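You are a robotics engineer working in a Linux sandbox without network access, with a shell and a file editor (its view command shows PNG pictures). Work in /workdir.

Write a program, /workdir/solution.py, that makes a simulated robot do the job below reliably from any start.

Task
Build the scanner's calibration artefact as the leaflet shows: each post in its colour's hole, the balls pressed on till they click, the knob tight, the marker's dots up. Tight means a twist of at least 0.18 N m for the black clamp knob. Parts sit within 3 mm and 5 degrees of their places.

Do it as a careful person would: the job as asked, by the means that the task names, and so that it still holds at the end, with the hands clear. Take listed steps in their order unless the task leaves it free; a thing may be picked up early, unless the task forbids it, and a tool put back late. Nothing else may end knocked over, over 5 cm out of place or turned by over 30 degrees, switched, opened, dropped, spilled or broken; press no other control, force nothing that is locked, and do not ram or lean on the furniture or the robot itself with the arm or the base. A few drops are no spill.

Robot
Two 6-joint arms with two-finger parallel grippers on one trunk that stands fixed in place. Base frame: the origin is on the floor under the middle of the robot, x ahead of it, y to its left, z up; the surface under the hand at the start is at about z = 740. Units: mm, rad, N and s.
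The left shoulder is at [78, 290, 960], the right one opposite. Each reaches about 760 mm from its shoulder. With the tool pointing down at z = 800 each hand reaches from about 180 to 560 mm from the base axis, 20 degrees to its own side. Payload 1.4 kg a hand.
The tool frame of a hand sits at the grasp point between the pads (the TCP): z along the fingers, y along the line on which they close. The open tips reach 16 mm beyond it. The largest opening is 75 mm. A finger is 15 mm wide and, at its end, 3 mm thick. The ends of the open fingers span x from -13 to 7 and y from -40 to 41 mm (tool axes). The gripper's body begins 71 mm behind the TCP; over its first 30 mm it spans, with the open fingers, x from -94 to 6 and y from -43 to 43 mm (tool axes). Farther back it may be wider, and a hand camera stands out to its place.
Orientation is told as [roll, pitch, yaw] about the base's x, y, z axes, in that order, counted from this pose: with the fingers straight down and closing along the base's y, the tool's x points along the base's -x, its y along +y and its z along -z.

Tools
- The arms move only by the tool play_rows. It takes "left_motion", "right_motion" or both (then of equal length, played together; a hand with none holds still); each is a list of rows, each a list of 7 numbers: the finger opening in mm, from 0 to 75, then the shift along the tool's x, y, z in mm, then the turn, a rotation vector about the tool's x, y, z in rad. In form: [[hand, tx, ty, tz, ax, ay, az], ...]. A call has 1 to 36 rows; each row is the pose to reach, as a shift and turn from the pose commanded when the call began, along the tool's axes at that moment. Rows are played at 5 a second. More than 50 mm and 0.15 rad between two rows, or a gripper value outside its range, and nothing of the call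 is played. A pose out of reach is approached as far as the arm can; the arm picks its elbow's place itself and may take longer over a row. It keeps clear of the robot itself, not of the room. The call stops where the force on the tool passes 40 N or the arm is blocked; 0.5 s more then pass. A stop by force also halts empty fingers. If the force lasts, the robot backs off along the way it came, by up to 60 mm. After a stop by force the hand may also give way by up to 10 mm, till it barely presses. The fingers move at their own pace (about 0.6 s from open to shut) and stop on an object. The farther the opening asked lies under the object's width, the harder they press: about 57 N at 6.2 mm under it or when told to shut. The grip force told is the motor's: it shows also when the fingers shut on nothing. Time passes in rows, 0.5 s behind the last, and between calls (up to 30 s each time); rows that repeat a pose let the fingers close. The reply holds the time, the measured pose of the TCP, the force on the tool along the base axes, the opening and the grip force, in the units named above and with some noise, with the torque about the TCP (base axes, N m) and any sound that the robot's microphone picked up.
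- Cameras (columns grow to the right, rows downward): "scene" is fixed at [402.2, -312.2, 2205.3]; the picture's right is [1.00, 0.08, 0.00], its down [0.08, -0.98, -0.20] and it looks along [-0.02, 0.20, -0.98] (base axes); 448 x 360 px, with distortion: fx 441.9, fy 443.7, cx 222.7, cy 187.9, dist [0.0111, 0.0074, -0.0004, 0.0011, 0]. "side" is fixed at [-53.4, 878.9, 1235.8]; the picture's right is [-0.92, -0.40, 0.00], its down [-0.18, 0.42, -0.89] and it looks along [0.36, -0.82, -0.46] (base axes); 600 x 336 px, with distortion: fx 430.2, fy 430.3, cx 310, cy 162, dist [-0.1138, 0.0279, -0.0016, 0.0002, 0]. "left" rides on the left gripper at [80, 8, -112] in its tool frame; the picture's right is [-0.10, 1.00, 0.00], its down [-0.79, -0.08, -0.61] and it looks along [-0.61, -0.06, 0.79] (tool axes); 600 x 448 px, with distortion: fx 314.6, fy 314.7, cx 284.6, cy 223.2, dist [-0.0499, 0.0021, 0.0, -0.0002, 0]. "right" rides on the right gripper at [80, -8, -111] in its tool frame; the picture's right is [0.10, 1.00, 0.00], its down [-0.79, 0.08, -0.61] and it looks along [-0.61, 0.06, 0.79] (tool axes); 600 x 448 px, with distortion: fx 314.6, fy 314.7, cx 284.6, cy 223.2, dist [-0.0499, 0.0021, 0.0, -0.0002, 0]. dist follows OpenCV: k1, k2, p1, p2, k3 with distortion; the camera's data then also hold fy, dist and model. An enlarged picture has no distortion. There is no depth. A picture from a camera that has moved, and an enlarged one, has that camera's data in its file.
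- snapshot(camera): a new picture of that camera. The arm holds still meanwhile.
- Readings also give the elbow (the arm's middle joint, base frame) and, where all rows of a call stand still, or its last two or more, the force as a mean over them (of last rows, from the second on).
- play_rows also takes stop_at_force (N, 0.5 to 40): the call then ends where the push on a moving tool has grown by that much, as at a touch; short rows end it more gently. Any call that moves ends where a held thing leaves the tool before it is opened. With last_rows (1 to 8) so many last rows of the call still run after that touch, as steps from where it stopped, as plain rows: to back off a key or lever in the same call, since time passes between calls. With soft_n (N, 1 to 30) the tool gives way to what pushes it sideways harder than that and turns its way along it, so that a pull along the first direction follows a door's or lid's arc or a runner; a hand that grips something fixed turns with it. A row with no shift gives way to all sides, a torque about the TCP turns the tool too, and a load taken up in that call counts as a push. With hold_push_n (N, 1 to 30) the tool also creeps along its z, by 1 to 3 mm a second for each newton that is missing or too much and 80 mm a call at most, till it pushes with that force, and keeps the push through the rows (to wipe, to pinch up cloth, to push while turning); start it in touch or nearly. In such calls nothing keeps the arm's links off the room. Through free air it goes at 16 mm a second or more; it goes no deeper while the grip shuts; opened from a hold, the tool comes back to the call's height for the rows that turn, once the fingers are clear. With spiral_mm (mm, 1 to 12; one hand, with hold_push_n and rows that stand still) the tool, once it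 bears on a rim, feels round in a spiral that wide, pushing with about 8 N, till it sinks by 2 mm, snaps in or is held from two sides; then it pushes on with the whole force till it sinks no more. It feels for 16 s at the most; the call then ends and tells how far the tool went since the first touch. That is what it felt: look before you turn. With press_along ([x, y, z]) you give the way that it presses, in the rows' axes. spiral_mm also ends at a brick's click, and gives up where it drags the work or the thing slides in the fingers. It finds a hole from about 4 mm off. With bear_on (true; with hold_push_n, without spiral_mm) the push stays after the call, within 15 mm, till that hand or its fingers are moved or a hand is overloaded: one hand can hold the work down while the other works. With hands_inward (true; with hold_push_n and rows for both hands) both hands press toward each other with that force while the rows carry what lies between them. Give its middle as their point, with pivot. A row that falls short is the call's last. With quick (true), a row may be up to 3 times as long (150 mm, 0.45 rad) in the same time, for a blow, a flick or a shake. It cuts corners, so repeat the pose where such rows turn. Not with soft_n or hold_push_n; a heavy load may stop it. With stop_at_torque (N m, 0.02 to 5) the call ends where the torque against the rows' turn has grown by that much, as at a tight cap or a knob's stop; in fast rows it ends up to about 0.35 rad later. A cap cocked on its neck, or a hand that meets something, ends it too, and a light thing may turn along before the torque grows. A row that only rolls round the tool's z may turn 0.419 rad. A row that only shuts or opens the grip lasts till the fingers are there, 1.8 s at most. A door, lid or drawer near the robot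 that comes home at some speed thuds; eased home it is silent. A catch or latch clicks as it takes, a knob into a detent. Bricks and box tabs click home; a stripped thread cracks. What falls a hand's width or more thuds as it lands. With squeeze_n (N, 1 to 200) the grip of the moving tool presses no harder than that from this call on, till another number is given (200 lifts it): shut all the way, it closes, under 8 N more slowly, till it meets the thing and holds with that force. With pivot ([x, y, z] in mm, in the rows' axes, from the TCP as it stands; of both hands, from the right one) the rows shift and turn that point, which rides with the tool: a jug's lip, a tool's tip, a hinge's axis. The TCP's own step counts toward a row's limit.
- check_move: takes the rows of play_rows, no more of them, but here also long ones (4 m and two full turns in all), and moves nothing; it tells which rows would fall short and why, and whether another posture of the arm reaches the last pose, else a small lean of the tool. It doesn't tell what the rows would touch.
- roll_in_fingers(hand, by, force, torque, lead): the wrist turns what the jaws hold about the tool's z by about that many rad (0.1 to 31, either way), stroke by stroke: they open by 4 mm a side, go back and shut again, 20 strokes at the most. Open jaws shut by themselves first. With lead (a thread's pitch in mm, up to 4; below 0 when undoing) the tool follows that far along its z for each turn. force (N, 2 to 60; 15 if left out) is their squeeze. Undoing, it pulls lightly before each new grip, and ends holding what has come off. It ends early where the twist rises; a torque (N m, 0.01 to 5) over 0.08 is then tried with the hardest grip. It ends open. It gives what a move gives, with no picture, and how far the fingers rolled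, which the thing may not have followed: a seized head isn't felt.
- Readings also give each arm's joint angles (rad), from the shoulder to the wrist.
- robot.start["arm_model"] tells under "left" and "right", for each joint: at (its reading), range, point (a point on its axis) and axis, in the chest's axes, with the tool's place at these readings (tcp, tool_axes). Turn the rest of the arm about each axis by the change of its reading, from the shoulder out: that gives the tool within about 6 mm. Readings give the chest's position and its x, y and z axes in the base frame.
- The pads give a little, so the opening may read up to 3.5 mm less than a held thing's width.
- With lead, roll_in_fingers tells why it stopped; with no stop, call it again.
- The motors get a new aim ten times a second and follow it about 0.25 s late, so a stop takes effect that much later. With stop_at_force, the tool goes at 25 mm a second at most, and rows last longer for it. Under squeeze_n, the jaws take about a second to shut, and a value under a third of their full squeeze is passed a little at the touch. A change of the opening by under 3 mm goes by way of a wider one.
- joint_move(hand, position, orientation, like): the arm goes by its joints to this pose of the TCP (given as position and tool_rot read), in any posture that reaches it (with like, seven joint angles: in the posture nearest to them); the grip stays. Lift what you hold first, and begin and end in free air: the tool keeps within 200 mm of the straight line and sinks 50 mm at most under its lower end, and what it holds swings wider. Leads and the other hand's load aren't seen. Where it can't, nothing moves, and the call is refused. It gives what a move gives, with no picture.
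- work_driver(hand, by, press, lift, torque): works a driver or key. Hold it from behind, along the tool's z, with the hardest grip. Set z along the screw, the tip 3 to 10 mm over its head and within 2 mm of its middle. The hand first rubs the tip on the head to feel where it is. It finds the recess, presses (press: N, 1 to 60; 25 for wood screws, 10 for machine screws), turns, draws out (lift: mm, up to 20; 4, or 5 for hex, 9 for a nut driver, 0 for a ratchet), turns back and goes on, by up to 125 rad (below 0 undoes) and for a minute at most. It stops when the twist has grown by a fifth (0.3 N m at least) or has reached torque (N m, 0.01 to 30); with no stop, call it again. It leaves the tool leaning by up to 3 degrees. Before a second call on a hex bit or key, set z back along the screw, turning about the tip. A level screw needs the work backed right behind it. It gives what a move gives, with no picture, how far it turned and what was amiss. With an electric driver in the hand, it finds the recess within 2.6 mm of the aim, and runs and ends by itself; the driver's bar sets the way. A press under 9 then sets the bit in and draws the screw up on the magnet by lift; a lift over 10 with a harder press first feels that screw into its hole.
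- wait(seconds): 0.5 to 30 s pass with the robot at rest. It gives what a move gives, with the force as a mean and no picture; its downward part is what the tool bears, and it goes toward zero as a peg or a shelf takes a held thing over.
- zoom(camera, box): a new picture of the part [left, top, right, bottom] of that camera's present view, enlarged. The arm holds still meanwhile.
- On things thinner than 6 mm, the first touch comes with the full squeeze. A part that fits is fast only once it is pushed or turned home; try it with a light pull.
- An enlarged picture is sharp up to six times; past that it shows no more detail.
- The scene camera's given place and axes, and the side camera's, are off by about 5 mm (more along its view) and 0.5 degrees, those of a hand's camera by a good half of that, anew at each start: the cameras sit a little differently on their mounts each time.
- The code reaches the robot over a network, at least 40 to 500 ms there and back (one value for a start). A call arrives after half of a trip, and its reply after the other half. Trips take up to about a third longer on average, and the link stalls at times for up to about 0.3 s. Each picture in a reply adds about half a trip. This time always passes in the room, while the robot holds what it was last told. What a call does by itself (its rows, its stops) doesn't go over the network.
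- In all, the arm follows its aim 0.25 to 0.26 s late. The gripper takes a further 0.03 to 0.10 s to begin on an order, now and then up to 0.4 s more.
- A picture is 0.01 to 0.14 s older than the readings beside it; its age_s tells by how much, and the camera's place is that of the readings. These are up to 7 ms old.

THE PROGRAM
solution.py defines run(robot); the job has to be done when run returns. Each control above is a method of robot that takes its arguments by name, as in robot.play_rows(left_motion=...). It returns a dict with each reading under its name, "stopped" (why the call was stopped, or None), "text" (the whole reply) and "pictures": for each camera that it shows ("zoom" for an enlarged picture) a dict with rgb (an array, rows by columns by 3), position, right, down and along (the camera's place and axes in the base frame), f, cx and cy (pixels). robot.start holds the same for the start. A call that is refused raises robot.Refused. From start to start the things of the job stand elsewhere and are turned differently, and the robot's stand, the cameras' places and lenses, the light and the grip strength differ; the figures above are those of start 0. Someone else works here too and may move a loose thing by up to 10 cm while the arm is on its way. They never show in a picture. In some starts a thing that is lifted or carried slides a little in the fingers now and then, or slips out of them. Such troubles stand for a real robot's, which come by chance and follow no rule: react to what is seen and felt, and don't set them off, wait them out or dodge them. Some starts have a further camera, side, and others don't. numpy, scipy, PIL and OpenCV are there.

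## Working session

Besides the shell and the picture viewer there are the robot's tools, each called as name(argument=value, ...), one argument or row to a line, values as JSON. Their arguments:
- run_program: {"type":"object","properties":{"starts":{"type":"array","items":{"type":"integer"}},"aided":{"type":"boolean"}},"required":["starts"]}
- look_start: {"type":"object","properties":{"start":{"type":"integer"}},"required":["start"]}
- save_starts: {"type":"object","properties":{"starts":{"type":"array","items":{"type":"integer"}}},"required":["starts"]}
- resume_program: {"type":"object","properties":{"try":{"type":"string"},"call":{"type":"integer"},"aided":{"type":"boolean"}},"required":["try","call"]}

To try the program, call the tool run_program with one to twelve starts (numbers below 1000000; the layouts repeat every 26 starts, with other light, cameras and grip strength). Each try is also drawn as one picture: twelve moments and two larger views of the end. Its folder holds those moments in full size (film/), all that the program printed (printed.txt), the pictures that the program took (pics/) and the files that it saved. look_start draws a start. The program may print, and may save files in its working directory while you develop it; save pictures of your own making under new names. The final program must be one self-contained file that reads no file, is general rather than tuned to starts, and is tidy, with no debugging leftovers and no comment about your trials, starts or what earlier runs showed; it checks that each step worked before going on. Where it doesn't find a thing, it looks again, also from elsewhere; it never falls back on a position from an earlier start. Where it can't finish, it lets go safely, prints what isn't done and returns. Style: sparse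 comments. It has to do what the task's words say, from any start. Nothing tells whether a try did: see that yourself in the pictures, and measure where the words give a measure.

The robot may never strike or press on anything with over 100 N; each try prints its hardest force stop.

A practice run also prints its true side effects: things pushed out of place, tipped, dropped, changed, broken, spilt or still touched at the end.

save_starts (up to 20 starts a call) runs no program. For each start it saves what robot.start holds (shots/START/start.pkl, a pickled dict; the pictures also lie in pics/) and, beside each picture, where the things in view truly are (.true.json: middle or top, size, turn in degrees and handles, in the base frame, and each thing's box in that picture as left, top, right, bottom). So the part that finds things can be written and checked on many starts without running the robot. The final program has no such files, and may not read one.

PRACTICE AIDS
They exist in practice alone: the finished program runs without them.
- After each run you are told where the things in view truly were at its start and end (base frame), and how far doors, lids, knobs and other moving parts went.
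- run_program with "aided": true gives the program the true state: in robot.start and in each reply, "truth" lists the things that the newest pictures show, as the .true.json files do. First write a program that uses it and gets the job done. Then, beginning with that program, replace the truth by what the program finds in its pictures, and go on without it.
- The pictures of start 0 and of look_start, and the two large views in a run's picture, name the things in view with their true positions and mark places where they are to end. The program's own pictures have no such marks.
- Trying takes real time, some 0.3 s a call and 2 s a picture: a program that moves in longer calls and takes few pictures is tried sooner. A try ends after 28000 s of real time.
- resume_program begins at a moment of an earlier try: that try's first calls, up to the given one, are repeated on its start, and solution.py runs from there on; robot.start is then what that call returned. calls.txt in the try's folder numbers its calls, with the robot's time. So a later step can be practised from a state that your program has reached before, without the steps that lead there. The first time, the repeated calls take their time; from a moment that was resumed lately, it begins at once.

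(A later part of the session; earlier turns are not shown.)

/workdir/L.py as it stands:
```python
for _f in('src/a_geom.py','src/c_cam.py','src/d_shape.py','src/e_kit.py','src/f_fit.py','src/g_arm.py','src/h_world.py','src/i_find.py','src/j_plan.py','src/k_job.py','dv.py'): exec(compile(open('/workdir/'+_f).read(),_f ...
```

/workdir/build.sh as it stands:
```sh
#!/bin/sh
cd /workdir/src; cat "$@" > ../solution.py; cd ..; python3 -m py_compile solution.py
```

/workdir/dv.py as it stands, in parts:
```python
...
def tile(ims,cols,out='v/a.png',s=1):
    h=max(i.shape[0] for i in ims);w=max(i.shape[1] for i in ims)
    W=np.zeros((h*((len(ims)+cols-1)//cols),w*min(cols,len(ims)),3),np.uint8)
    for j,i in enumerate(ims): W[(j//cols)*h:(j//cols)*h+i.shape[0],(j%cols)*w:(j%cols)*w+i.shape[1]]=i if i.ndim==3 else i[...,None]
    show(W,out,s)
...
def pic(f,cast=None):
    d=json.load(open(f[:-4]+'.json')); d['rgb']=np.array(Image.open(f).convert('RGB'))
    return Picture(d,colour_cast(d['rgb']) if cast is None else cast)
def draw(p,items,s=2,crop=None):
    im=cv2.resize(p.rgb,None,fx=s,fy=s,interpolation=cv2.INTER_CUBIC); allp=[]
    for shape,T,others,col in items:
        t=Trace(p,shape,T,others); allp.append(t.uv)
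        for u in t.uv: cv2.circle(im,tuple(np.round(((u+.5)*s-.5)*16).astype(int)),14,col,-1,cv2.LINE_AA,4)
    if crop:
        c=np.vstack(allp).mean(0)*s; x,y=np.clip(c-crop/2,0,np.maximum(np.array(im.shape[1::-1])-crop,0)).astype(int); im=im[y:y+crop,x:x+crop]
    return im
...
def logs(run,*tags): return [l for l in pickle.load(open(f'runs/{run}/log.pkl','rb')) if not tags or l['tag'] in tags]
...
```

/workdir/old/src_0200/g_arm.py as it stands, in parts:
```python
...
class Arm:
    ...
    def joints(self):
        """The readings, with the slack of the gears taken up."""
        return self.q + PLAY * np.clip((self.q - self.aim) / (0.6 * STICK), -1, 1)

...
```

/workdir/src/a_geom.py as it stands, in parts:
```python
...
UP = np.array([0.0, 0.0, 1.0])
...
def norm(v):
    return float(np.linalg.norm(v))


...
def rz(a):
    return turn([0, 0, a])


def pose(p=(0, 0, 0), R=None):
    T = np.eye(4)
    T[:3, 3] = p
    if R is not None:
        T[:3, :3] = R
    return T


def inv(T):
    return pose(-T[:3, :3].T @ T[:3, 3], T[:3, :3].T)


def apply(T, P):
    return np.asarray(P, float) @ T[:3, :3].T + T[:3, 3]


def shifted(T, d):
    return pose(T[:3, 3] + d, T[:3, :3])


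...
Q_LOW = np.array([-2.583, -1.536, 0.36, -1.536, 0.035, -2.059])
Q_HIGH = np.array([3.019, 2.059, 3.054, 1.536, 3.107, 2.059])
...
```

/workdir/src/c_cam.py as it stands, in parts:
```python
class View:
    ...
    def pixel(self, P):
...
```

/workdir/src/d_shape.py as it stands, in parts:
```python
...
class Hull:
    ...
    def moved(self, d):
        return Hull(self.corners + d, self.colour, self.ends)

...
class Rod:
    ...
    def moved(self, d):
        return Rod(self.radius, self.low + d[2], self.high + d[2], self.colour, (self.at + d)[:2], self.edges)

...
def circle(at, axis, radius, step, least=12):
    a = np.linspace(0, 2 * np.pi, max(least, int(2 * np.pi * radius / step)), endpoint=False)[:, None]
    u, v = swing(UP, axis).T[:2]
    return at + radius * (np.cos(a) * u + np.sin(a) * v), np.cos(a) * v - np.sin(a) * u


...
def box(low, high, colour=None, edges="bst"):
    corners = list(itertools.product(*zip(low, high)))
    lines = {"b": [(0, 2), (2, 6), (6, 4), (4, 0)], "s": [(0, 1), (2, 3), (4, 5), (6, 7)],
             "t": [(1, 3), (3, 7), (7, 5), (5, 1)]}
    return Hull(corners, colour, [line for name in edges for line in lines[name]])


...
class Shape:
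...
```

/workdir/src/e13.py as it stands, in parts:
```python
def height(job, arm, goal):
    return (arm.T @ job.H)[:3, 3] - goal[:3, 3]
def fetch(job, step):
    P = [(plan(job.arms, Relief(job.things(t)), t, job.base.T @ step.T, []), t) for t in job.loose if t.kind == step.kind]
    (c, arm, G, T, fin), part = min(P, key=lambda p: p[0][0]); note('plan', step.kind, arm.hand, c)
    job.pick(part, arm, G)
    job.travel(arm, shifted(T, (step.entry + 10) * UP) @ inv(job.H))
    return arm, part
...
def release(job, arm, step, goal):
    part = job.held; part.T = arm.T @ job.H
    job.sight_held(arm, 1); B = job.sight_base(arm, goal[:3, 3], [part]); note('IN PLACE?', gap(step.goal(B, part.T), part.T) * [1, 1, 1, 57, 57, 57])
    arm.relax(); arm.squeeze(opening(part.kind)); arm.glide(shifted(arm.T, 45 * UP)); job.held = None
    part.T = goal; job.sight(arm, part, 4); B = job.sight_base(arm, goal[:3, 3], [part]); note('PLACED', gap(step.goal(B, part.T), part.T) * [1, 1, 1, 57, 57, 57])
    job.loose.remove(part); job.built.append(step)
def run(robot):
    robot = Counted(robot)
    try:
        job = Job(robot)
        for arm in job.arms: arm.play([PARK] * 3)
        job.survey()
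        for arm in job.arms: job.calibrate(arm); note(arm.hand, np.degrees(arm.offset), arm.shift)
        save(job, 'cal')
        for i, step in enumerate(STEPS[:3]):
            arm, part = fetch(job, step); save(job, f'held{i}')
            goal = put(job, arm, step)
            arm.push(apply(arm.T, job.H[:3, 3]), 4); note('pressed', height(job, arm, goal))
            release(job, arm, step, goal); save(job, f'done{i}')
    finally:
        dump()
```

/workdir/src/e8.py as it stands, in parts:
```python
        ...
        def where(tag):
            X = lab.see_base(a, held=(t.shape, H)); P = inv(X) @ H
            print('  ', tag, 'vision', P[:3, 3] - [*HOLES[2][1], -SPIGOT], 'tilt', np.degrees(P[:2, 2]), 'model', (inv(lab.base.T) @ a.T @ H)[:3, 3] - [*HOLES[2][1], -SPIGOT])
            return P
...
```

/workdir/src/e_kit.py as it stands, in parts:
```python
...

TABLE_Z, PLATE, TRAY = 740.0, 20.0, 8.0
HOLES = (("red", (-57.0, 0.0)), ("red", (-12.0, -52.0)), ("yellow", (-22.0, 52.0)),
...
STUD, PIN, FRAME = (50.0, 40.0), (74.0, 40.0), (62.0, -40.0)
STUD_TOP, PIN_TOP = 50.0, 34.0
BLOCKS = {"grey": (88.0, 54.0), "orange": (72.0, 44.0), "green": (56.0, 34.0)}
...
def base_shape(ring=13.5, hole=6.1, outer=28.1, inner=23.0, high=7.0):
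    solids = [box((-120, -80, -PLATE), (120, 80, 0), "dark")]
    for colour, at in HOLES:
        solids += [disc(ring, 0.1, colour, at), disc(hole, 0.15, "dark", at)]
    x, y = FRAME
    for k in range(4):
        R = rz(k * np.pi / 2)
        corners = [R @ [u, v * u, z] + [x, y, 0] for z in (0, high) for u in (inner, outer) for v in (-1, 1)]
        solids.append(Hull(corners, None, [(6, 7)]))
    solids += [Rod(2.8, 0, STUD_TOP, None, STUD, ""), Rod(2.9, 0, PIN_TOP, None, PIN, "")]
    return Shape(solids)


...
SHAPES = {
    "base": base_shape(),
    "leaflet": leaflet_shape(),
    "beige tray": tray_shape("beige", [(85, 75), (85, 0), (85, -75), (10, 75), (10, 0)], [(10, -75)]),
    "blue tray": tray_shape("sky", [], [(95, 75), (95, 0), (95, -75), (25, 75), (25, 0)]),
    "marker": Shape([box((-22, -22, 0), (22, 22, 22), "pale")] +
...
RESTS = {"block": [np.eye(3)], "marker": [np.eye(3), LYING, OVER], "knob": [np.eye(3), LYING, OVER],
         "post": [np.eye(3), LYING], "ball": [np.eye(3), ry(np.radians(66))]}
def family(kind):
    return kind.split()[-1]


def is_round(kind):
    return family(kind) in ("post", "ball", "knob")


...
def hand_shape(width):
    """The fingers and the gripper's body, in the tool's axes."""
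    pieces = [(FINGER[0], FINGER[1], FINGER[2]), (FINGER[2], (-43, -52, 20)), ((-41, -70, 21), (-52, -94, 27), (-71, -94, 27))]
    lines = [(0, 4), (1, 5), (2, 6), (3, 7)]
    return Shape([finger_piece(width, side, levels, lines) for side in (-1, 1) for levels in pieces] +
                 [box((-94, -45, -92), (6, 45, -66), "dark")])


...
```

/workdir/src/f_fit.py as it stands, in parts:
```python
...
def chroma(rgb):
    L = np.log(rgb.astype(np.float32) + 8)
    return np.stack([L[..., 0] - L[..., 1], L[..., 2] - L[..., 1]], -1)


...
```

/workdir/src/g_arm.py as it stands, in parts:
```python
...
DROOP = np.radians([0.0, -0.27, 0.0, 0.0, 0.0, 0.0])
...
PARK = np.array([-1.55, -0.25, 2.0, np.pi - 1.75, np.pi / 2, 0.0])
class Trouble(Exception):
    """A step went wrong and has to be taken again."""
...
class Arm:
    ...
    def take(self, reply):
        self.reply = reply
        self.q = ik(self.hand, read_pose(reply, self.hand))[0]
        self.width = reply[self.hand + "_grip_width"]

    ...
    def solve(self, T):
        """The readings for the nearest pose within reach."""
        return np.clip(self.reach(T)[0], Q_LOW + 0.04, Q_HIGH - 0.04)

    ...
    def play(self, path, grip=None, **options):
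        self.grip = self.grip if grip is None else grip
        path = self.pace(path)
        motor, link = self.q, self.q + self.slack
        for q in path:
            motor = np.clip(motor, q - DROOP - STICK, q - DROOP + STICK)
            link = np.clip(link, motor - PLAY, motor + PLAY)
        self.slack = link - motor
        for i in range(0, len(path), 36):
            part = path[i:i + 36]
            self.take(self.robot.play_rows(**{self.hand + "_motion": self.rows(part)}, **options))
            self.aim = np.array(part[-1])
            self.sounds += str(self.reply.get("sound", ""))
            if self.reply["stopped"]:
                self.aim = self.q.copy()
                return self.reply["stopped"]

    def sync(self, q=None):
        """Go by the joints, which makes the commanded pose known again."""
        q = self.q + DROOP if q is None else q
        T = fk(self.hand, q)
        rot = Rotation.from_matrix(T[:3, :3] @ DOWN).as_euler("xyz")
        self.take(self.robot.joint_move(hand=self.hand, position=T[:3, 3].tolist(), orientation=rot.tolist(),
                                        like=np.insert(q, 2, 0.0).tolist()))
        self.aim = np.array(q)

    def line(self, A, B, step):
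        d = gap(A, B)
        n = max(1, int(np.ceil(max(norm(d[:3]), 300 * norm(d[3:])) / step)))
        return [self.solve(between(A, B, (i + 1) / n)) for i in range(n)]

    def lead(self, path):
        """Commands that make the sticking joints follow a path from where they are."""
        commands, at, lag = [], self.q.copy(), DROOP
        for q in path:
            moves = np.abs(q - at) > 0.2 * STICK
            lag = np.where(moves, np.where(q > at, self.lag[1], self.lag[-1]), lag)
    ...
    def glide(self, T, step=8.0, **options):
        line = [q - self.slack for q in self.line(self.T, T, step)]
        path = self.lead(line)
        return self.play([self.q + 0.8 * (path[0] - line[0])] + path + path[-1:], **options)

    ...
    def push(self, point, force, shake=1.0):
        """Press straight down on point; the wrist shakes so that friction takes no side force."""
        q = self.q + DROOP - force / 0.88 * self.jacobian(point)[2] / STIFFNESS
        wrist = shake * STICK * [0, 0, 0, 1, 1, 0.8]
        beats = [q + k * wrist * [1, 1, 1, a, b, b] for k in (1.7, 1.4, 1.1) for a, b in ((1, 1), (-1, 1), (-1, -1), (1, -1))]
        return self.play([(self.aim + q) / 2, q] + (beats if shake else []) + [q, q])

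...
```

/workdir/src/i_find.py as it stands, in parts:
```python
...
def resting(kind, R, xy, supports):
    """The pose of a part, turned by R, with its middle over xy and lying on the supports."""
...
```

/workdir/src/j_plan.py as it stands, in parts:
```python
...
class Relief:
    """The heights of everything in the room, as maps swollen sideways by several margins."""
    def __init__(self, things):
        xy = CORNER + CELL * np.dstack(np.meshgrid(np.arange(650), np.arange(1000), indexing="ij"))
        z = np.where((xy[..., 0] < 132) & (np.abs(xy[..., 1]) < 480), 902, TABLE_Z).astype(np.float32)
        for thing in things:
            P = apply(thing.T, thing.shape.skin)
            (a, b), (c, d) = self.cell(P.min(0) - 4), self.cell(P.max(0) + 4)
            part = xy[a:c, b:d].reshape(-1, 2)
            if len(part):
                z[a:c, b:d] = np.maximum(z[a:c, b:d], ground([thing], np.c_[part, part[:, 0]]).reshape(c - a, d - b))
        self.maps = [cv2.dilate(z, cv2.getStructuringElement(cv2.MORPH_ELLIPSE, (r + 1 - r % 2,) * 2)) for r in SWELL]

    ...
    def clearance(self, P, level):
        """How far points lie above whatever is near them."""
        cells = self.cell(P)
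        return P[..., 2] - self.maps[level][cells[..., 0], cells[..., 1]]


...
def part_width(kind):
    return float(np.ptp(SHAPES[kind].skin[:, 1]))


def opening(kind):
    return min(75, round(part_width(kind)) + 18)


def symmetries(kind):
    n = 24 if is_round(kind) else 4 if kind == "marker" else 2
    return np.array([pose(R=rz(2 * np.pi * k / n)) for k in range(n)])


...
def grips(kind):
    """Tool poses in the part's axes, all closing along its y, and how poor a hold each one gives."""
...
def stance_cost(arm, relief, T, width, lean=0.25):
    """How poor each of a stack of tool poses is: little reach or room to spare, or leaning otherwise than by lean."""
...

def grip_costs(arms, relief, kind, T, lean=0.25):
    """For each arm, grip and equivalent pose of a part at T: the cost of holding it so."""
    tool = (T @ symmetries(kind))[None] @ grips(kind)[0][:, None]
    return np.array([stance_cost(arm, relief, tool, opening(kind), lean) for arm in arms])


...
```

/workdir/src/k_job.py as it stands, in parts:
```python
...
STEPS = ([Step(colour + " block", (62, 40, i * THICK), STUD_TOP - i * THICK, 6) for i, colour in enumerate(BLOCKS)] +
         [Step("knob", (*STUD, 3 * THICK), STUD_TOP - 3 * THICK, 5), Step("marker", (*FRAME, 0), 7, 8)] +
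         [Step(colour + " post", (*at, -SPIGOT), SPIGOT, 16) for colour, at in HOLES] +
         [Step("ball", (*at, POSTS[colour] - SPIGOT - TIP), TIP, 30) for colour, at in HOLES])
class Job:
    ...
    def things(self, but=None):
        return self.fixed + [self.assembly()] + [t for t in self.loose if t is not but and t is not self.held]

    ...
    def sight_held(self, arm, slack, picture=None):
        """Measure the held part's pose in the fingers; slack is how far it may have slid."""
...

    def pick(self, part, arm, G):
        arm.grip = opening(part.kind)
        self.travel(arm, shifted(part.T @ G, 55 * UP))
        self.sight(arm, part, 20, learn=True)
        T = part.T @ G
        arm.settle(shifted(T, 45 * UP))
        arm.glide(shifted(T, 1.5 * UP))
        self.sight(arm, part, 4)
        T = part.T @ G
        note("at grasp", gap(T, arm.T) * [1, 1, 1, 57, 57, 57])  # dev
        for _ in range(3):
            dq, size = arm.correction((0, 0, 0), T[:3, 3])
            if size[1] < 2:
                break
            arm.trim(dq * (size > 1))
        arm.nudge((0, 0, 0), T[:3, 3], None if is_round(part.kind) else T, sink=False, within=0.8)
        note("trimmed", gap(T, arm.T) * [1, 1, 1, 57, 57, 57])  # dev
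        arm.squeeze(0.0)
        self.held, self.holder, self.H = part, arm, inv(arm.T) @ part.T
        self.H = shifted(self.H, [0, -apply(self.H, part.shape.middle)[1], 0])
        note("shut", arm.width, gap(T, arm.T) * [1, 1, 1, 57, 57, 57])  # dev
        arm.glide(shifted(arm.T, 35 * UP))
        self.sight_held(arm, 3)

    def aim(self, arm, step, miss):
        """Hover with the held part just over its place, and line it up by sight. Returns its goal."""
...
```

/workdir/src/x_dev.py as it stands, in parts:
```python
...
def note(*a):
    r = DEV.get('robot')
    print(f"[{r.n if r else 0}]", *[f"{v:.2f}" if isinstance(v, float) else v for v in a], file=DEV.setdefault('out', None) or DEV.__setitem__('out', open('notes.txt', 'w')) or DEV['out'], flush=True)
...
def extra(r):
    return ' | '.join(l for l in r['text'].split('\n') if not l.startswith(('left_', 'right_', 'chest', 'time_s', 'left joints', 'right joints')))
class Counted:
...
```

View /workdir/v/a.png

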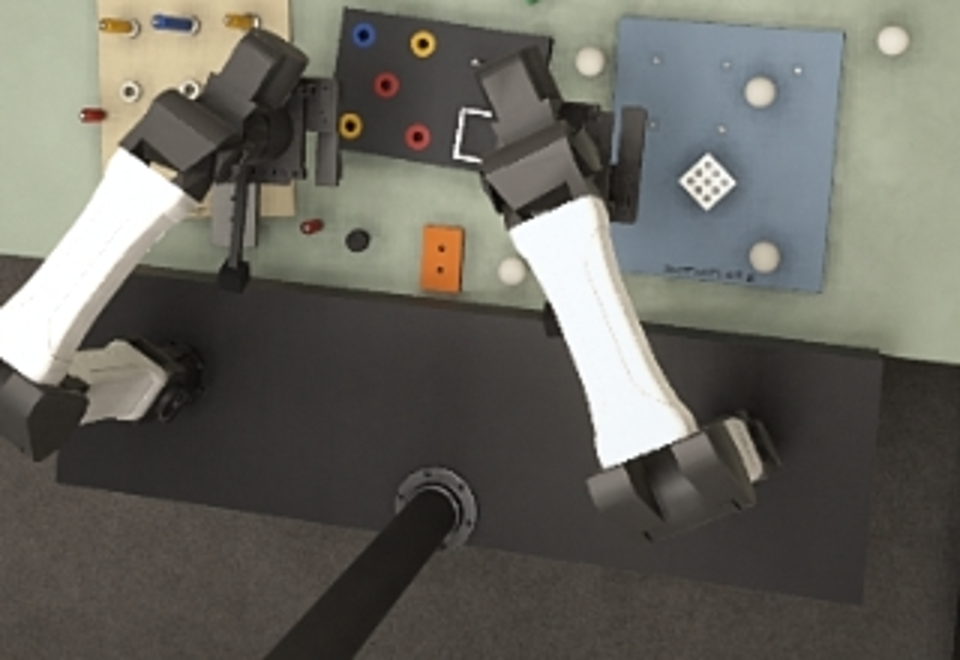

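```bash
cd /workdir && python3 - <<'EOF'
s=open('src/e_kit.py').read()
s=s.replace("TABLE_Z, PLATE, TRAY = 740.0, 20.0, 8.0","TABLE_Z, PLATE, TRAY = 740.0, 22.0, 8.0").replace("STUD_TOP, PIN_TOP = 50.0, 34.0","STUD_TOP, PIN_TOP = 48.0, 32.0")
s=s.replace("box((-120, -80, -PLATE), (120, 80, 0)","box((-120, -80, -20), (120, 80, 0)")
open('src/e_kit.py','w').write(s)
s=open('src/j_plan.py').read()
s=s.replace('''        z = np.where((xy[..., 0] < 132) & (np.abs(xy[..., 1]) < 480), 902, TABLE_Z).astype(np.float32)
''','''        x, y = xy[..., 0], np.abs(xy[..., 1])
        z = np.select([np.hypot(x - 60, y - 300) < 55, (x < 150) & (y < 435)], [1000, 855], TABLE_Z).astype(np.float32)
''')
s=s[:s.index("def grip_costs")]+'''class Rest:
    """A part's pose, with the cost of holding it there for each arm, grip and equivalent pose."""

    def __init__(self, arms, relief, kind, T, lean=0.25):
        self.poses = T @ symmetries(kind)
        self.tools = self.poses[None] @ grips(kind)[0][:, None]
        self.cost = np.array([stance_cost(arm, relief, self.tools, opening(kind), lean) for arm in arms])

    def ban(self, a, T):
        near = np.linalg.norm(self.tools[..., :3, 3] - T[:3, 3], axis=-1) < 10
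        self.cost[a][near & ((self.tools[..., :3, :3] * T[:3, :3]).sum((-1, -2)) > 2.97)] = np.inf


Move = collections.namedtuple("Move", "cost part arm grip target final")


def plan(arms, relief, part, goal, spots, allowed):
    """The first move of the cheapest way to the goal, if need be by way of rests on the table."""
    kind = part.kind
    G, holds = grips(kind)
    here = Rest(arms, relief, kind, part.T)
    rests = [Rest(arms, relief, kind, goal, 0.42 if kind == "ball" else 0.25)]
    rests[0].cost *= 1.5
    for _ in range(40):
        best = np.array([rest.cost.min(-1) for rest in rests])
        left = np.r_[0, np.full(len(rests) - 1, np.inf)]
        for _ in range(3):
            left[1:] = (best[1:] + (best + left[:, None, None]).min(0) + holds).min((1, 2)) + 4
        total = best + left[:, None, None] + here.cost.min(-1) + holds
        n, a, g = np.unravel_index(total.argmin(), total.shape)
        if total[n, a, g] > 10 and len(rests) == 1 and len(spots):
            for R in RESTS[family(kind)][:2 if part.T[2, 2] < -0.3 else 1]:
                for yaw in np.radians([0] if is_round(kind) and R[2, 2] > 0.99 else np.arange(0, 180, 30)):
                    T = resting(kind, rz(yaw) @ R, (0, 0), [])
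                    rests += [Rest(arms, relief, kind, shifted(T, [*xy, 0])) for xy in spots]
            continue
        if not np.isfinite(total[n, a, g]):
            break
        ends = [(rest, rest.cost[a, g].argmin()) for rest in (here, rests[n])]
        refused = [(rest, s) for rest, s in ends if not allowed(arms[a], rest.tools[g, s])]
        for rest, s in refused:
            rest.ban(a, rest.tools[g, s])
        if not refused:
            grip = inv(part.T) @ here.tools[g, ends[0][1]]
            return Move(total[n, a, g], part, arms[a], grip, rests[n].tools[g, ends[1][1]] @ inv(grip), n == 0)
    return Move(np.inf, part, None, None, None, False)
'''
open('src/j_plan.py','w').write(s)
s=open('src/g_arm.py').read()
s=s.replace('''                self.aim = self.q.copy()
                return self.reply["stopped"]
''','''                self.aim = self.q.copy()
                return self.reply["stopped"]
            if "out of reach" in self.reply["text"]:
                self.regain()
                raise Trouble("the arm fell short")

    def regain(self):
        """After a row that fell short the commanded pose is unknown: rise, then go by the joints."""
        rise = self.T[:3, :3].T @ [15, 0, 45]
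        rows = [[float(self.grip), *(rise * k).tolist(), 0, 0, 0] for k in (0.3, 0.6, 1, 1)]
        self.take(self.robot.play_rows(**{self.hand + "_motion": rows}))
        self.sync()

    def allows(self, T):
        """Whether the robot's own body leaves room for a pose, and for a little play about it."""
        q, high = self.solve(T), self.solve(shifted(T, [40, 0, 130]))
        ahead = np.r_[0, PARK[1:]] if self.aim[0] < -1.2 else self.aim
        path = [*np.linspace(self.aim, ahead, 4), *np.linspace(ahead, high, 14), self.solve(shifted(T, 60 * UP)), q]
        path += [self.solve(shifted(T, d)) for d in ([-12, 0, 0], [-12, 0, 40])]
        text = self.robot.check_move(**{self.hand + "_motion": self.rows(path)})["text"]
        return "robot's body" not in text
''')
s=s.replace('''    def sync(self, q=None):
        """Go by the joints, which makes the commanded pose known again."""
        q = self.q + DROOP if q is None else q
''','''    def sync(self):
        q = np.clip(self.q + DROOP, Q_LOW + 0.05, Q_HIGH - 0.05)
''')
open('src/g_arm.py','w').write(s)
s=open('src/k_job.py').read()
s=s.replace('''    def pick(self, part, arm, G):
''','''    def plan(self, step):
        for spots in ([], self.free_spots()):
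            moves = [plan(self.arms, Relief(self.things(part)), part, self.base.T @ step.T, spots, Arm.allows)
                     for part in self.loose if part.kind == step.kind]
            move = min(moves, key=lambda m: m.cost)
            if move.cost < 10:
                break
        note("plan", step.kind, move.cost, move.arm and move.arm.hand, move.final)  # dev
        return move

    def free_spots(self):
        relief = Relief(self.things())
        ring = circle(TABLE_Z * UP, UP, 35, 20)[0]
        return [xy for xy in self.spots if relief.clearance(np.vstack([ring, ring * [0.3, 0.3, 1]]) + [*xy, 0], 3).min() > -1]

    def pick(self, part, arm, G):
''')
s=s.replace('''        arm.glide(shifted(arm.T, 35 * UP))
        self.sight_held(arm, 3)
''','''        if abs(arm.width - part_width(part.kind)) > 4:
            raise Trouble("no grip")
        arm.glide(shifted(arm.T, 35 * UP))
        self.sight_held(arm, 3)
''')
open('src/k_job.py','w').write(s)
s=open('src/e13.py').read()
s=s.replace('''    P = [(plan(job.arms, Relief(job.things(t)), t, job.base.T @ step.T, []), t) for t in job.loose if t.kind == step.kind]
    (c, arm, G, T, fin), part = min(P, key=lambda p: p[0][0]); note('plan', step.kind, arm.hand, c)
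''','''    job.spots = []
    c, part, arm, G, T, fin = job.plan(step)
''')
s=s.replace('''        for i, step in enumerate(STEPS[:3]):
''','''        for i, step in enumerate(STEPS):
            if step.kind == 'knob': continue
''').replace('''            arm.push(apply(arm.T, job.H[:3, 3]), 4); note('pressed', height(job, arm, goal))
''','''            for F in (4, 8, 12, 16, 22, 28):
                if F > step.force: break
                arm.push(apply(arm.T, job.H[:3, 3]), F, float(F < 14)); note('pressed', F, height(job, arm, goal))
''')
open('src/e13.py','w').write(s)
EOF
./build.sh $(cat lib.txt) e13.py
```

```text
(no output)
```

run_program(
  starts=[17,6],
  aided=true,
)

```text
start 17: the program crashed; ended at 1380 s after 750 calls; force stops 0; side effects: none; picture: runs/017_start17/film.png
truly, at the start (base frame, mm): artefact base middle [418.0, 71.0, 775.0], turned 171.0 degrees; long post middle [432.0, 305.0, 796.0], turned -90.0 degrees; medium post middle [432.0, 380.0, 785.0], turned -90.0 degrees; short post middle [565.0, 365.0, 766.0], turned -71.0 degrees; medium post middle [432.0, 230.0, 785.0], turned -90.0 degrees; short post middle [328.0, 418.0, 774.0], turned -84.0 degrees; large step block middle [224.0, 74.0, 746.0], turned 0.0 degrees; medium step block middle [278.0, 491.0, 746.0], turned -14.0 degrees; small step block middle [316.0, -207.0, 754.0], turned 162.0 degrees; dot marker block middle [437.0, -496.0, 751.0], turned -6.0 degrees; reference ball middle [285.0, -115.0, 758.0], turned 83.0 degrees; reference ball middle [191.0, -142.0, 758.0], turned -93.0 degrees; reference ball middle [374.0, -456.0, 758.0], turned -79.0 degrees; reference ball middle [288.0, -434.0, 758.0], turned -116.0 degrees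; reference ball middle [526.0, -246.0, 758.0], turned 50.0 degrees; black clamp knob middle [221.0, -11.0, 752.0], turned 7.0 degrees
truly, at the end (base frame, mm): artefact base middle [418.0, 71.0, 775.0], turned 171.0 degrees; long post middle [564.0, 7.0, 748.0], turned 20.0 degrees; medium post middle [432.0, 16.0, 786.0], turned -141.0 degrees; short post middle [437.0, 120.0, 775.0], turned -109.0 degrees; medium post middle [517.0, 108.0, 786.0], turned -99.0 degrees; short post middle [474.0, 62.0, 775.0], turned -136.0 degrees; large step block middle [351.0, 40.0, 768.0], turned -8.0 degrees; medium step block middle [350.0, 41.0, 780.0], turned -9.0 degrees; small step block middle [351.0, 41.0, 792.0], turned 171.0 degrees; dot marker block middle [362.0, 119.0, 773.0], turned 81.0 degrees; reference ball middle [474.0, 63.0, 810.0], turned 119.0 degrees; reference ball middle [191.0, -142.0, 758.0], turned -93.0 degrees; reference ball middle [432.0, 16.0, 832.0], turned 18.0 degrees; reference ball middle [288.0, -434.0, 758.0], turned -116.0 degrees; reference ball middle [437.0, 120.0, 810.0], turned 102.0 degrees; black clamp knob middle [221.0, -11.0, 752.0], turned 7.0 degrees
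Traceback (most recent call last):
  File "solution.py", line 1537, in run
    arm, part = fetch(job, step); save(job, f'held{i}')
                ~~~~~^^^^^^^^^^^
  File "solution.py", line 1502, in fetch
    job.pick(part, arm, G)
    ~~~~~~~~^^^^^^^^^^^^^^
  File "solution.py", line 1396, in pick
    arm.glide(shifted(T, 1.5 * UP))
    ~~~~~~~~~^^^^^^^^^^^^^^^^^^^^^^
  File "solution.py", line 767, in glide
    return self.play([self.q + 0.8 * (path[0] - line[0])] + path + path[-1:], **options)
           ~~~~~~~~~^^^^^^^^^^^^^^^^^^^^^^^^^^^^^^^^^^^^^^^^^^^^^^^^^^^^^^^^^^^^^^^^^^^^
  File "solution.py", line 723, in play
    raise Trouble("the arm fell short")
<run_path>.Trouble: the arm fell short

start 6: the program crashed; ended at 228 s after 121 calls; force stops 0; side effects: none; picture: runs/017_start6/film.png
truly, at the start (base frame, mm): artefact base middle [486.0, -35.0, 775.0], turned 90.0 degrees; long post middle [482.0, 255.0, 796.0], turned -90.0 degrees; medium post middle [482.0, 330.0, 785.0], turned -90.0 degrees; short post middle [374.0, 84.0, 766.0], turned -45.0 degrees; medium post middle [482.0, 180.0, 785.0], turned -90.0 degrees; short post middle [398.0, 183.0, 774.0], turned 54.0 degrees; large step block middle [281.0, 43.0, 746.0], turned 19.0 degrees; medium step block middle [379.0, 461.0, 746.0], turned -56.0 degrees; small step block middle [284.0, -305.0, 754.0], turned 29.0 degrees; dot marker block middle [282.0, -103.0, 751.0], turned -75.0 degrees; reference ball middle [572.0, -459.0, 758.0], turned 151.0 degrees; reference ball middle [588.0, -269.0, 758.0], turned -99.0 degrees; reference ball middle [535.0, -209.0, 758.0], turned -148.0 degrees; reference ball middle [442.0, -518.0, 758.0], turned 46.0 degrees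; reference ball middle [283.0, -513.0, 758.0], turned 101.0 degrees; black clamp knob middle [584.0, 175.0, 752.0], turned 110.0 degrees
truly, at the end (base frame, mm): artefact base middle [486.0, -35.0, 775.0], turned 90.0 degrees; long post middle [482.0, 255.0, 796.0], turned -90.0 degrees; medium post middle [482.0, 330.0, 785.0], turned -90.0 degrees; short post middle [374.0, 84.0, 766.0], turned -45.0 degrees; medium post middle [482.0, 180.0, 785.0], turned -90.0 degrees; short post middle [398.0, 183.0, 774.0], turned 54.0 degrees; large step block middle [446.0, 27.0, 768.0], turned 90.0 degrees; medium step block middle [445.0, 27.0, 780.0], turned -90.0 degrees; small step block middle [284.0, -305.0, 754.0], turned 29.0 degrees; dot marker block middle [282.0, -103.0, 751.0], turned -75.0 degrees; reference ball middle [572.0, -459.0, 758.0], turned 151.0 degrees; reference ball middle [588.0, -269.0, 758.0], turned -99.0 degrees; reference ball middle [535.0, -209.0, 758.0], turned -148.0 degrees; reference ball middle [442.0, -518.0, 758.0], turned 46.0 degrees; reference ball middle [283.0, -513.0, 758.0], turned 101.0 degrees; black clamp knob middle [584.0, 175.0, 752.0], turned 110.0 degrees
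Traceback (most recent call last):
  File "solution.py", line 1537, in run
    arm, part = fetch(job, step); save(job, f'held{i}')
                ~~~~~^^^^^^^^^^^
  File "solution.py", line 1502, in fetch
    job.pick(part, arm, G)
    ~~~~~~~~^^^^^^^^^^^^^^
  File "solution.py", line 1391, in pick
    arm.grip = opening(part.kind)
    ^^^^^^^^
AttributeError: 'NoneType' object has no attribute 'grip' and no __dict__ for setting new attributes
```

```bash
cd /workdir; cat > nt.sh <<'EOF'
#!/bin/sh
# nt.sh RUN FROM TO [grep -v pattern]
awk -F'[][]' -v a=$2 -v b=$3 '$2>=a && $2<=b' runs/$1/notes.txt | grep -v "${4:-SAVED}" | sed 's/  */ /g; s/\[ /[/g; s/ \]/]/g' | cut -c1-${W:-130}
EOF
chmod +x nt.sh; ./nt.sh 017_start17 130 800 "SAVED\|\] held\|\] base\|sight\|at grasp\|trimmed\|aim\|shut"
```

```text
[133] PLACED [0.49 0.1 -0.5 0.23 -0.12 0.27]
[135] plan orange block 1.24 left True
[180] pecked [-1.02 -0.04 -6.02]
[182] lowered [-1.37 -0.04 -0.6]
[183] pressed 4 [-1.19 -1.17 -0.45]
[185] IN PLACE? [-0.27 0.03 -0.26 0.04 0.02 0.17]
[190] PLACED [-0.96 0.29 0.26 0.19 0.55 0.16]
[192] plan green block 1.40 right True
[233] pecked [-0.63 -0.65 -3.66]
[235] lowered [0.33 0.02 -1.54]
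[236] pressed 4 [1.09 0.29 -1.63]
[238] IN PLACE? [-1.15 -0.69 -0.54 -0.47 0.21 -0.06]
[243] PLACED [-0.87 -0.55 -0.34 -0.31 0.29 0.04]
[245] plan marker 2.88 right True
[291] pecked [-1.1 -0.36 -5.67]
[293] pressed 4 [-1.12 -0.75 -0.28]
[294] pressed 8 [-1.65 -0.79 -1.7]
[296] IN PLACE? [1.06 0.64 0.44 -1.09 0.51 -0.11]
[301] PLACED [1.06 -0.28 0.36 -0.27 -0.13 0.03]
[305] plan red post 0.86 left True
[333] pecked [-0.8 0.84 -3.04]
[335] lowered [-1.7 0.23 1.01]
[336] pressed 4 [-1.51 0.03 -0.05]
[337] pressed 8 [-1.38 1.1 -1.04]
[338] pressed 12 [-2.12 1.12 -1.83]
[339] pressed 16 [-2.77 0.24 -2.43]
[341] IN PLACE? [-0.45 -0.02 0.47 -0.01 -0.23 0.]
[346] PLACED [0.39 0.51 0.22 0.48 -1.1 0.]
[348] plan red post 0.85 left True
[373] pecked [-0.77 0.76 -3.28]
[375] lowered [0.03 -0.5 -0.82]
[376] pressed 4 [0.76 -0.53 -1.68]
[377] pressed 8 [0.37 0.33 -2.38]
[378] pressed 12 [-0.07 0.15 -3.18]
[379] pressed 16 [-0.8 0.2 -3.88]
[381] IN PLACE? [0.76 0.69 -1.06 0.19 -0.25 -0.]
[386] PLACED [-0.71 0.69 0.97 -0.09 0.16 0.]
[390] plan yellow post 0.81 left True
[425] pecked [-1.63 0.53 -3.46]
[427] lowered [-1.48 0.89 0.5]
[428] pressed 4 [-0.68 1.19 0.02]
[429] pressed 8 [-1.31 1.38 -0.99]
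[430] pressed 12 [-1.81 1.41 -1.79]
[431] pressed 16 [-2.54 1.35 -2.69]
[433] IN PLACE? [-0.17 0.05 0.8 -0.41 -0.19 -0.]
[438] PLACED [-0.09 0.27 0.09 0.11 -0.14 -0.]
[440] plan yellow post 0.84 left True
[468] pecked [-0.62 -0.36 -3.16]
[470] lowered [-0.76 -0.63 -0.44]
[471] pressed 4 [-0.62 -1.3 -1.43]
[472] pressed 8 [-1.59 -1.92 -2.32]
[473] pressed 12 [-1.83 -2.01 -3.02]
[474] pressed 16 [-2.23 -1.81 -4.03]
[476] IN PLACE? [0.7 -0.06 -0.68 -0.19 -0.14 -0.]
[481] PLACED [-0.29 0.6 0.19 0.03 0.02 -0.]
[483] plan blue post 0.88 left True
[530] pecked [-0.25 -1.27 -0.41]
[531] pushed [-7.02 3.73 -2.32]
[532] pushed [-7.69 4.12 -3.14]
[534] lowered [-3.74 1.48 10.3]
[535] pressed 4 [-4.12 1.17 10.14]
[536] pressed 8 [-5.18 1.01 8.92]
[537] pressed 12 [-5.86 2.22 7.92]
[538] pressed 16 [-7.2 2.29 6.6]
[540] IN PLACE? [-4.56 -0.9 11.16 -0.2 1.09 -0.]
[542] reply play_rows heard: thud
[545] PLACED [-1.67 1.75 0.36 -0.03 0.03 -0.]
[559] plan ball 0.84 left True
[589] pecked [-0.77 0.54 -3.76]
[591] reply play_rows heard: snap
[591] lowered [0.11 0.6 1.46]
[592] pressed 4 [0.56 1.55 0.75]
[593] pressed 8 [0.51 2.28 -0.36]
[594] pressed 12 [-0.38 2.56 -1.29]
[595] pressed 16 [-1.53 2.83 -2.3]
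[596] pressed 22 [-4.47 2.93 -4.54]
[597] pressed 28 [-7.34 4.87 -10.89]
[599] IN PLACE? [0.25 0.6 -4. 2. 0.43 -0.]
[604] PLACED [0.2 0.03 0.79 0.48 -0.16 -0.]
[614] plan ball 1.20 right True
[656] pecked [-1.3 -1.88 -7.34]
[658] pressed 4 [-1.97 -3.22 -0.85]
[659] reply play_rows heard: snap
[659] pressed 8 [-0.5 -2. -3.34]
[660] pressed 12 [-2.49 -2.29 -5.25]
[661] pressed 16 [-4.15 -2.55 -6.65]
[662] reply play_rows stops so far: 1 | stopped in row 4 (right hand): the arm was blocked; the commanded pose is now the measured
[662] pressed 22 [-0.82 -1.16 -2.39]
[663] reply play_rows stops so far: 2 | stopped in row 8 (right hand): the arm was blocked; the commanded pose is now the measured
[663] pressed 28 [-0.5 -1.42 -2.27]
[665] IN PLACE? [-0.1 -0.08 -0.05 0.63 0.23 -0.]
[666] reply play_rows stops so far: 2
[667] reply play_rows stops so far: 2
[668] reply play_rows stops so far: 2
[670] PLACED [0.06 1.1 0.83 -0.09 -0.15 0.]
[676] plan ball 1.16 right True
[677] reply play_rows stops so far: 2
[679] reply play_rows stops so far: 2
[680] reply play_rows stops so far: 2
[681] reply play_rows stops so far: 2
[682] reply play_rows stops so far: 2
[683] reply play_rows stops so far: 2
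[685] reply play_rows stops so far: 2
[686] reply play_rows stops so far: 2
[687] reply play_rows stops so far: 2
[688] reply play_rows stops so far: 2
[689] reply play_rows stops so far: 2
[690] reply play_rows stops so far: 2
[691] reply play_rows stops so far: 2
[692] reply play_rows stops so far: 2
[693] reply play_rows stops so far: 2
[694] reply play_rows stops so far: 2
[695] reply play_rows stops so far: 2
[696] reply play_rows stops so far: 2
[698] reply play_rows stops so far: 2
[701] reply play_rows stops so far: 2
[702] reply play_rows stops so far: 2
[703] reply play_rows stops so far: 2
[704] reply play_rows stops so far: 2
[705] reply play_rows stops so far: 2
[706] reply play_rows stops so far: 2
[707] reply play_rows stops so far: 2
[708] reply play_rows stops so far: 2
[709] reply play_rows stops so far: 2
[710] reply play_rows stops so far: 2
[713] reply play_rows stops so far: 2
[714] reply play_rows stops so far: 2
[715] reply play_rows stops so far: 2
[716] reply play_rows stops so far: 2
[719] reply play_rows heard: snap | stops so far: 2
[719] pecked [-0.38 -0.32 -9.51]
[720] reply play_rows stops so far: 2
[721] reply play_rows stops so far: 2
[721] pressed 4 [-0.16 -0.06 -1.23]
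[722] reply play_rows stops so far: 2
[722] pressed 8 [-1.27 -0.22 -2.36]
[723] reply play_rows stops so far: 2
[723] pressed 12 [-1.72 -0.24 -3.37]
[724] reply play_rows stops so far: 2
[724] pressed 16 [-2.19 -0.87 -4.49]
[725] reply play_rows stops so far: 2
[725] pressed 22 [-5.02 -2.7 -7.53]
[726] reply play_rows stops so far: 3 | stopped in row 4 (right hand): the arm was blocked; the commanded pose is now the measured
[726] pressed 28 [-0.23 -0.27 -0.84]
[728] IN PLACE? [0.09 0.43 -0.08 0.22 0.28 0.]
[729] reply play_rows stops so far: 3
[730] reply play_rows stops so far: 3
[731] reply play_rows stops so far: 3
[733] PLACED [0.21 1.53 -0.38 0.27 -0.15 -0.]
[737] plan ball 4.24 left True
[738] reply play_rows stops so far: 3
[739] reply play_rows stops so far: 3
[740] reply play_rows stops so far: 3
[741] reply play_rows stops so far: 3
[742] reply play_rows stops so far: 3
[744] reply play_rows stops so far: 3
[745] reply play_rows stops so far: 3
[746] reply play_rows stops so far: 3
[747] reply play_rows stops so far: 3
[748] reply play_rows left hand out of reach, approached as far as the arm can: row 5 (row 5: the arm would meet the robot's body;
[749] reply play_rows stops so far: 3
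[750] reply joint_move stops so far: 3
```

```bash
cd /workdir && sed -i "s/not l.startswith(('left_', /not l.startswith(('stops so far', 'left_', /" src/x_dev.py; ./nt.sh 017_start17 483 541 "SAVED\|pressed"; ./nt.sh 017_start17 559 590; ./nt.sh 017_start6 110 125 | tail -5
```

```text
[483] plan blue post 0.88 left True
[486] sight blue post 0.73 0.65 [0.57 1.89 -3.99] [0.9 -0.28 -0.07]
[492] sight blue post 0.59 0.52 [0.45 1.39 -0.01] [-0.07 -0.87 -0.95]
[492] at grasp [-2.17 -0.2 -2.01 -0.28 0.21 -1.03]
[494] trimmed [-1.17 -0.32 -0.93 -0.62 0.55 -1.03]
[495] shut 14.70 [-1.16 -0.12 -0.93 -0.62 0.56 -1.03]
[497] held 0.68 [-0.44 -0.25 2.9 0.08 1.56 0.01]
[500] held 0.51 [-0.99 0.03 0.18 0.13 1.76 0.]
[501] base 0.61 [-1.65 2.54 1.38 0.4 0.3 0.18]
[501] aim [2.19 -3.09 -12.89] [-1.4 -1.28 -0.]
[512] held 0.57 [-0.08 0.22 -0.09 0.21 0.21 -0.]
[513] base 0.62 [-1.4 0.19 0.75 0.38 0.22 0.57]
[513] aim [-3.3 4.58 -12.45] [0.6 0.64 0.01]
[516] held 0.56 [-0.24 -0.02 -0.02 0.02 0.24 -0.]
[517] base 0.64 [-3.01 1.04 0.69 0.48 0.44 0.49]
[517] aim [-2.12 0.84 -11.87] [-0.3 0.4 -0.]
[519] held 0.56 [0.13 -0.01 -0.1 -0. 0.02 -0.]
[520] base 0.64 [-1.61 1.15 0.46 0.49 0.31 0.42]
[520] aim [-4.98 2.42 -12.35] [-0.05 0.88 -0.]
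[530] pecked [-0.25 -1.27 -0.41]
[531] pushed [-7.02 3.73 -2.32]
[532] pushed [-7.69 4.12 -3.14]
[534] lowered [-3.74 1.48 10.3]
[539] held 0.33 [-0.79 0.02 0.1 0.01 0.36 -0.]
[540] base 0.63 [1.9 0.8 -2.48 -0.03 -0.37 0.21]
[540] IN PLACE? [-4.56 -0.9 11.16 -0.2 1.09 -0.]
[559] plan ball 0.84 left True
[562] sight ball 0.42 0.01 [-1.62 -4.61 5.93] [0.16 0.11 0.]
[566] sight ball 0.08 0.00 [-1.17 -3.22 0.49] [0. 0.02 0.]
[566] at grasp [-4.41 -0.95 -4.66 0.1 -0.85 0.11]
[569] trimmed [-0.99 -0.39 -1.2 0.74 -0.35 -0.11]
[570] shut 29.30 [-0.99 -0.61 -1.2 0.74 -0.24 -0.11]
[572] held 0.09 [1.17 -1.9 1.63 -0.61 -0.39 0.01]
[575] held 0.39 [0.43 -0.76 4.6 0.3 0.29 -0.01]
[576] base 0.56 [1.04 0.66 -0.87 -0.03 -0.09 -0.18]
[576] aim [-2.44 0.43 -19.09] [0.02 -0.21 -0.]
[579] held 0.34 [-0.04 0.01 0.03 -0.02 0.12 -0.]
[580] base 0.55 [0.64 2.04 -0.78 0.1 0.03 -0.26]
[580] aim [-2.24 0.14 -9.61] [0.48 0.26 -0.]
[583] held 0.34 [-0.02 0.01 0. 0.04 0.08 -0.]
[584] base 0.56 [-0.09 1.27 -0.81 -0. 0.23 -0.07]
[584] aim [-2.54 2.03 -9.85] [0.95 0.19 0.01]
[586] held 0.34 [0. -0.01 -0.01 0.01 0.03 -0.]
[587] base 0.56 [-0.29 1.54 -0.81 0.07 0.24 -0.12]
[587] aim [-2.96 1.15 -9.88] [0.74 0.31 0.01]
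[589] pecked [-0.77 0.54 -3.76]
[116] IN PLACE? [-0.02 0.37 -0. -0.48 0.21 0.09]
[120] sight orange block 0.72 0.71 [-1.9 -2.09 -0.32] [0. 0.21 -0.05]
[121] base 0.73 [-1.47 0.83 0.16 -0.15 -0.04 -0.03]
[121] PLACED [0.27 0.73 0. 0.22 0.1 0.]
[121] plan green block inf None False
```

```bash
cd /workdir
cat >> dv.py <<'EOF'
def fpic(run,l,i=0):
    f=glob.glob(f'runs/{run}/pics/%03d_*.png'%l['calls'][i])[0]; p=pic(f,l['cast']); p.T=l['cam']; return p
def fshape(name,n,w=0):
    if name=='hand': return hand_shape(round(w))
    if name!='asm': return SHAPES[name]
    S=list(SHAPES['base'].solids)
    for st in DEVSTEPS:
        if len(S)>=n: break
        S+=[s.moved(st.T[:3,3]) for s in SHAPES[st.kind].solids]
    return Shape(S)
def fothers(l): return [(fshape(k,n,w),T) for k,T,n,w in l['others']]
def fshow(run,l,i=0,s=1,X=None):
    p=fpic(run,l,i); im=draw(p,[(fshape(l['kind'],l['n']),l['X'] if X is None else X,fothers(l),(255,0,255))],s); cv2.putText(im,f"{l['calls'][i]} {l['support']:.2f}",(4,18),0,.6,(255,0,0),2); return im
DEVSTEPS=[s for s in STEPS if s.kind not in('knob',)]
EOF
cat > t14.py <<'EOF'
exec(open('L.py').read())
run='017_start17'; L=logs(run); last={(l['calls'][0],l['kind']):l for l in L}
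B=[l for (c,k),l in last.items() if k=='ball']
print([(l['calls'][0],l['tag'][6:],round(l['support'],2)) for l in B]); print(B[0]['cast'],B[-3]['cast'])
sel=[B[i] for i in (0,1,2,3,9,10,11,13,14)]
tile([fshow(run,l) for l in sel],3,s=0.66)
for l in sel: p=fpic(run,l); u=p.pixel(apply(l['X'],[0,0,20])).astype(int); print(chroma(p.smooth[u[1],u[0]])-l['cast'],p.smooth[u[1],u[0]].round(),end=';')
EOF
python3 t14.py
```

```text
[(562, '', 0.42), (566, '', 0.08), (572, 'held', 0.09), (575, 'held', 0.39), (579, 'held', 0.34), (583, 'held', 0.34), (586, 'held', 0.34), (598, 'held', 0.34), (603, '', 0.53), (617, '', 0.46), (623, '', 0.32), (628, 'held', 0.4), (631, 'held', 0.49), (642, 'held', 0.49), (650, 'held', 0.5), (653, 'held', 0.49), (664, 'held', 0.46), (669, '', 0.44), (678, '', 0.51), (684, '', 0.35), (697, 'held', 0.51), (699, 'held', 0.47), (711, 'held', 0.47), (717, 'held', 0.45), (727, 'held', 0.43), (732, '', 0.46), (743, '', 0.47)]
[ 0.01 -0.01] [-0.   -0.01]Traceback (most recent call last):
  File "/workdir/t14.py", line 6, in <module>
    tile([fshow(run,l) for l in sel],3,s=0.66)
          ~~~~~^^^^^^^
  File "dv.py", line 94, in fshow
    p=fpic(run,l,i); im=draw(p,[(fshape(l['kind'],l['n']),l['X'] if X is None else X,fothers(l),(255,0,255))],s); cv2.putText(im,f"{l['calls'][i]} {l['support']:.2f}",(4,18),0,.6,(255,0,0),2); return im
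  File "dv.py", line 83, in fpic
    f=glob.glob(f'runs/{run}/pics/%03d_*.png'%l['calls'][i])[0]; p=pic(f,l['cast']); p.T=l['cam']; return p
      ~~~~~~~~~~~~~~~~~~~~~~~~~~~~~~~~~~~~~~~~~~~~~~~~~~~~~~^^^
IndexError: list index out of range
```

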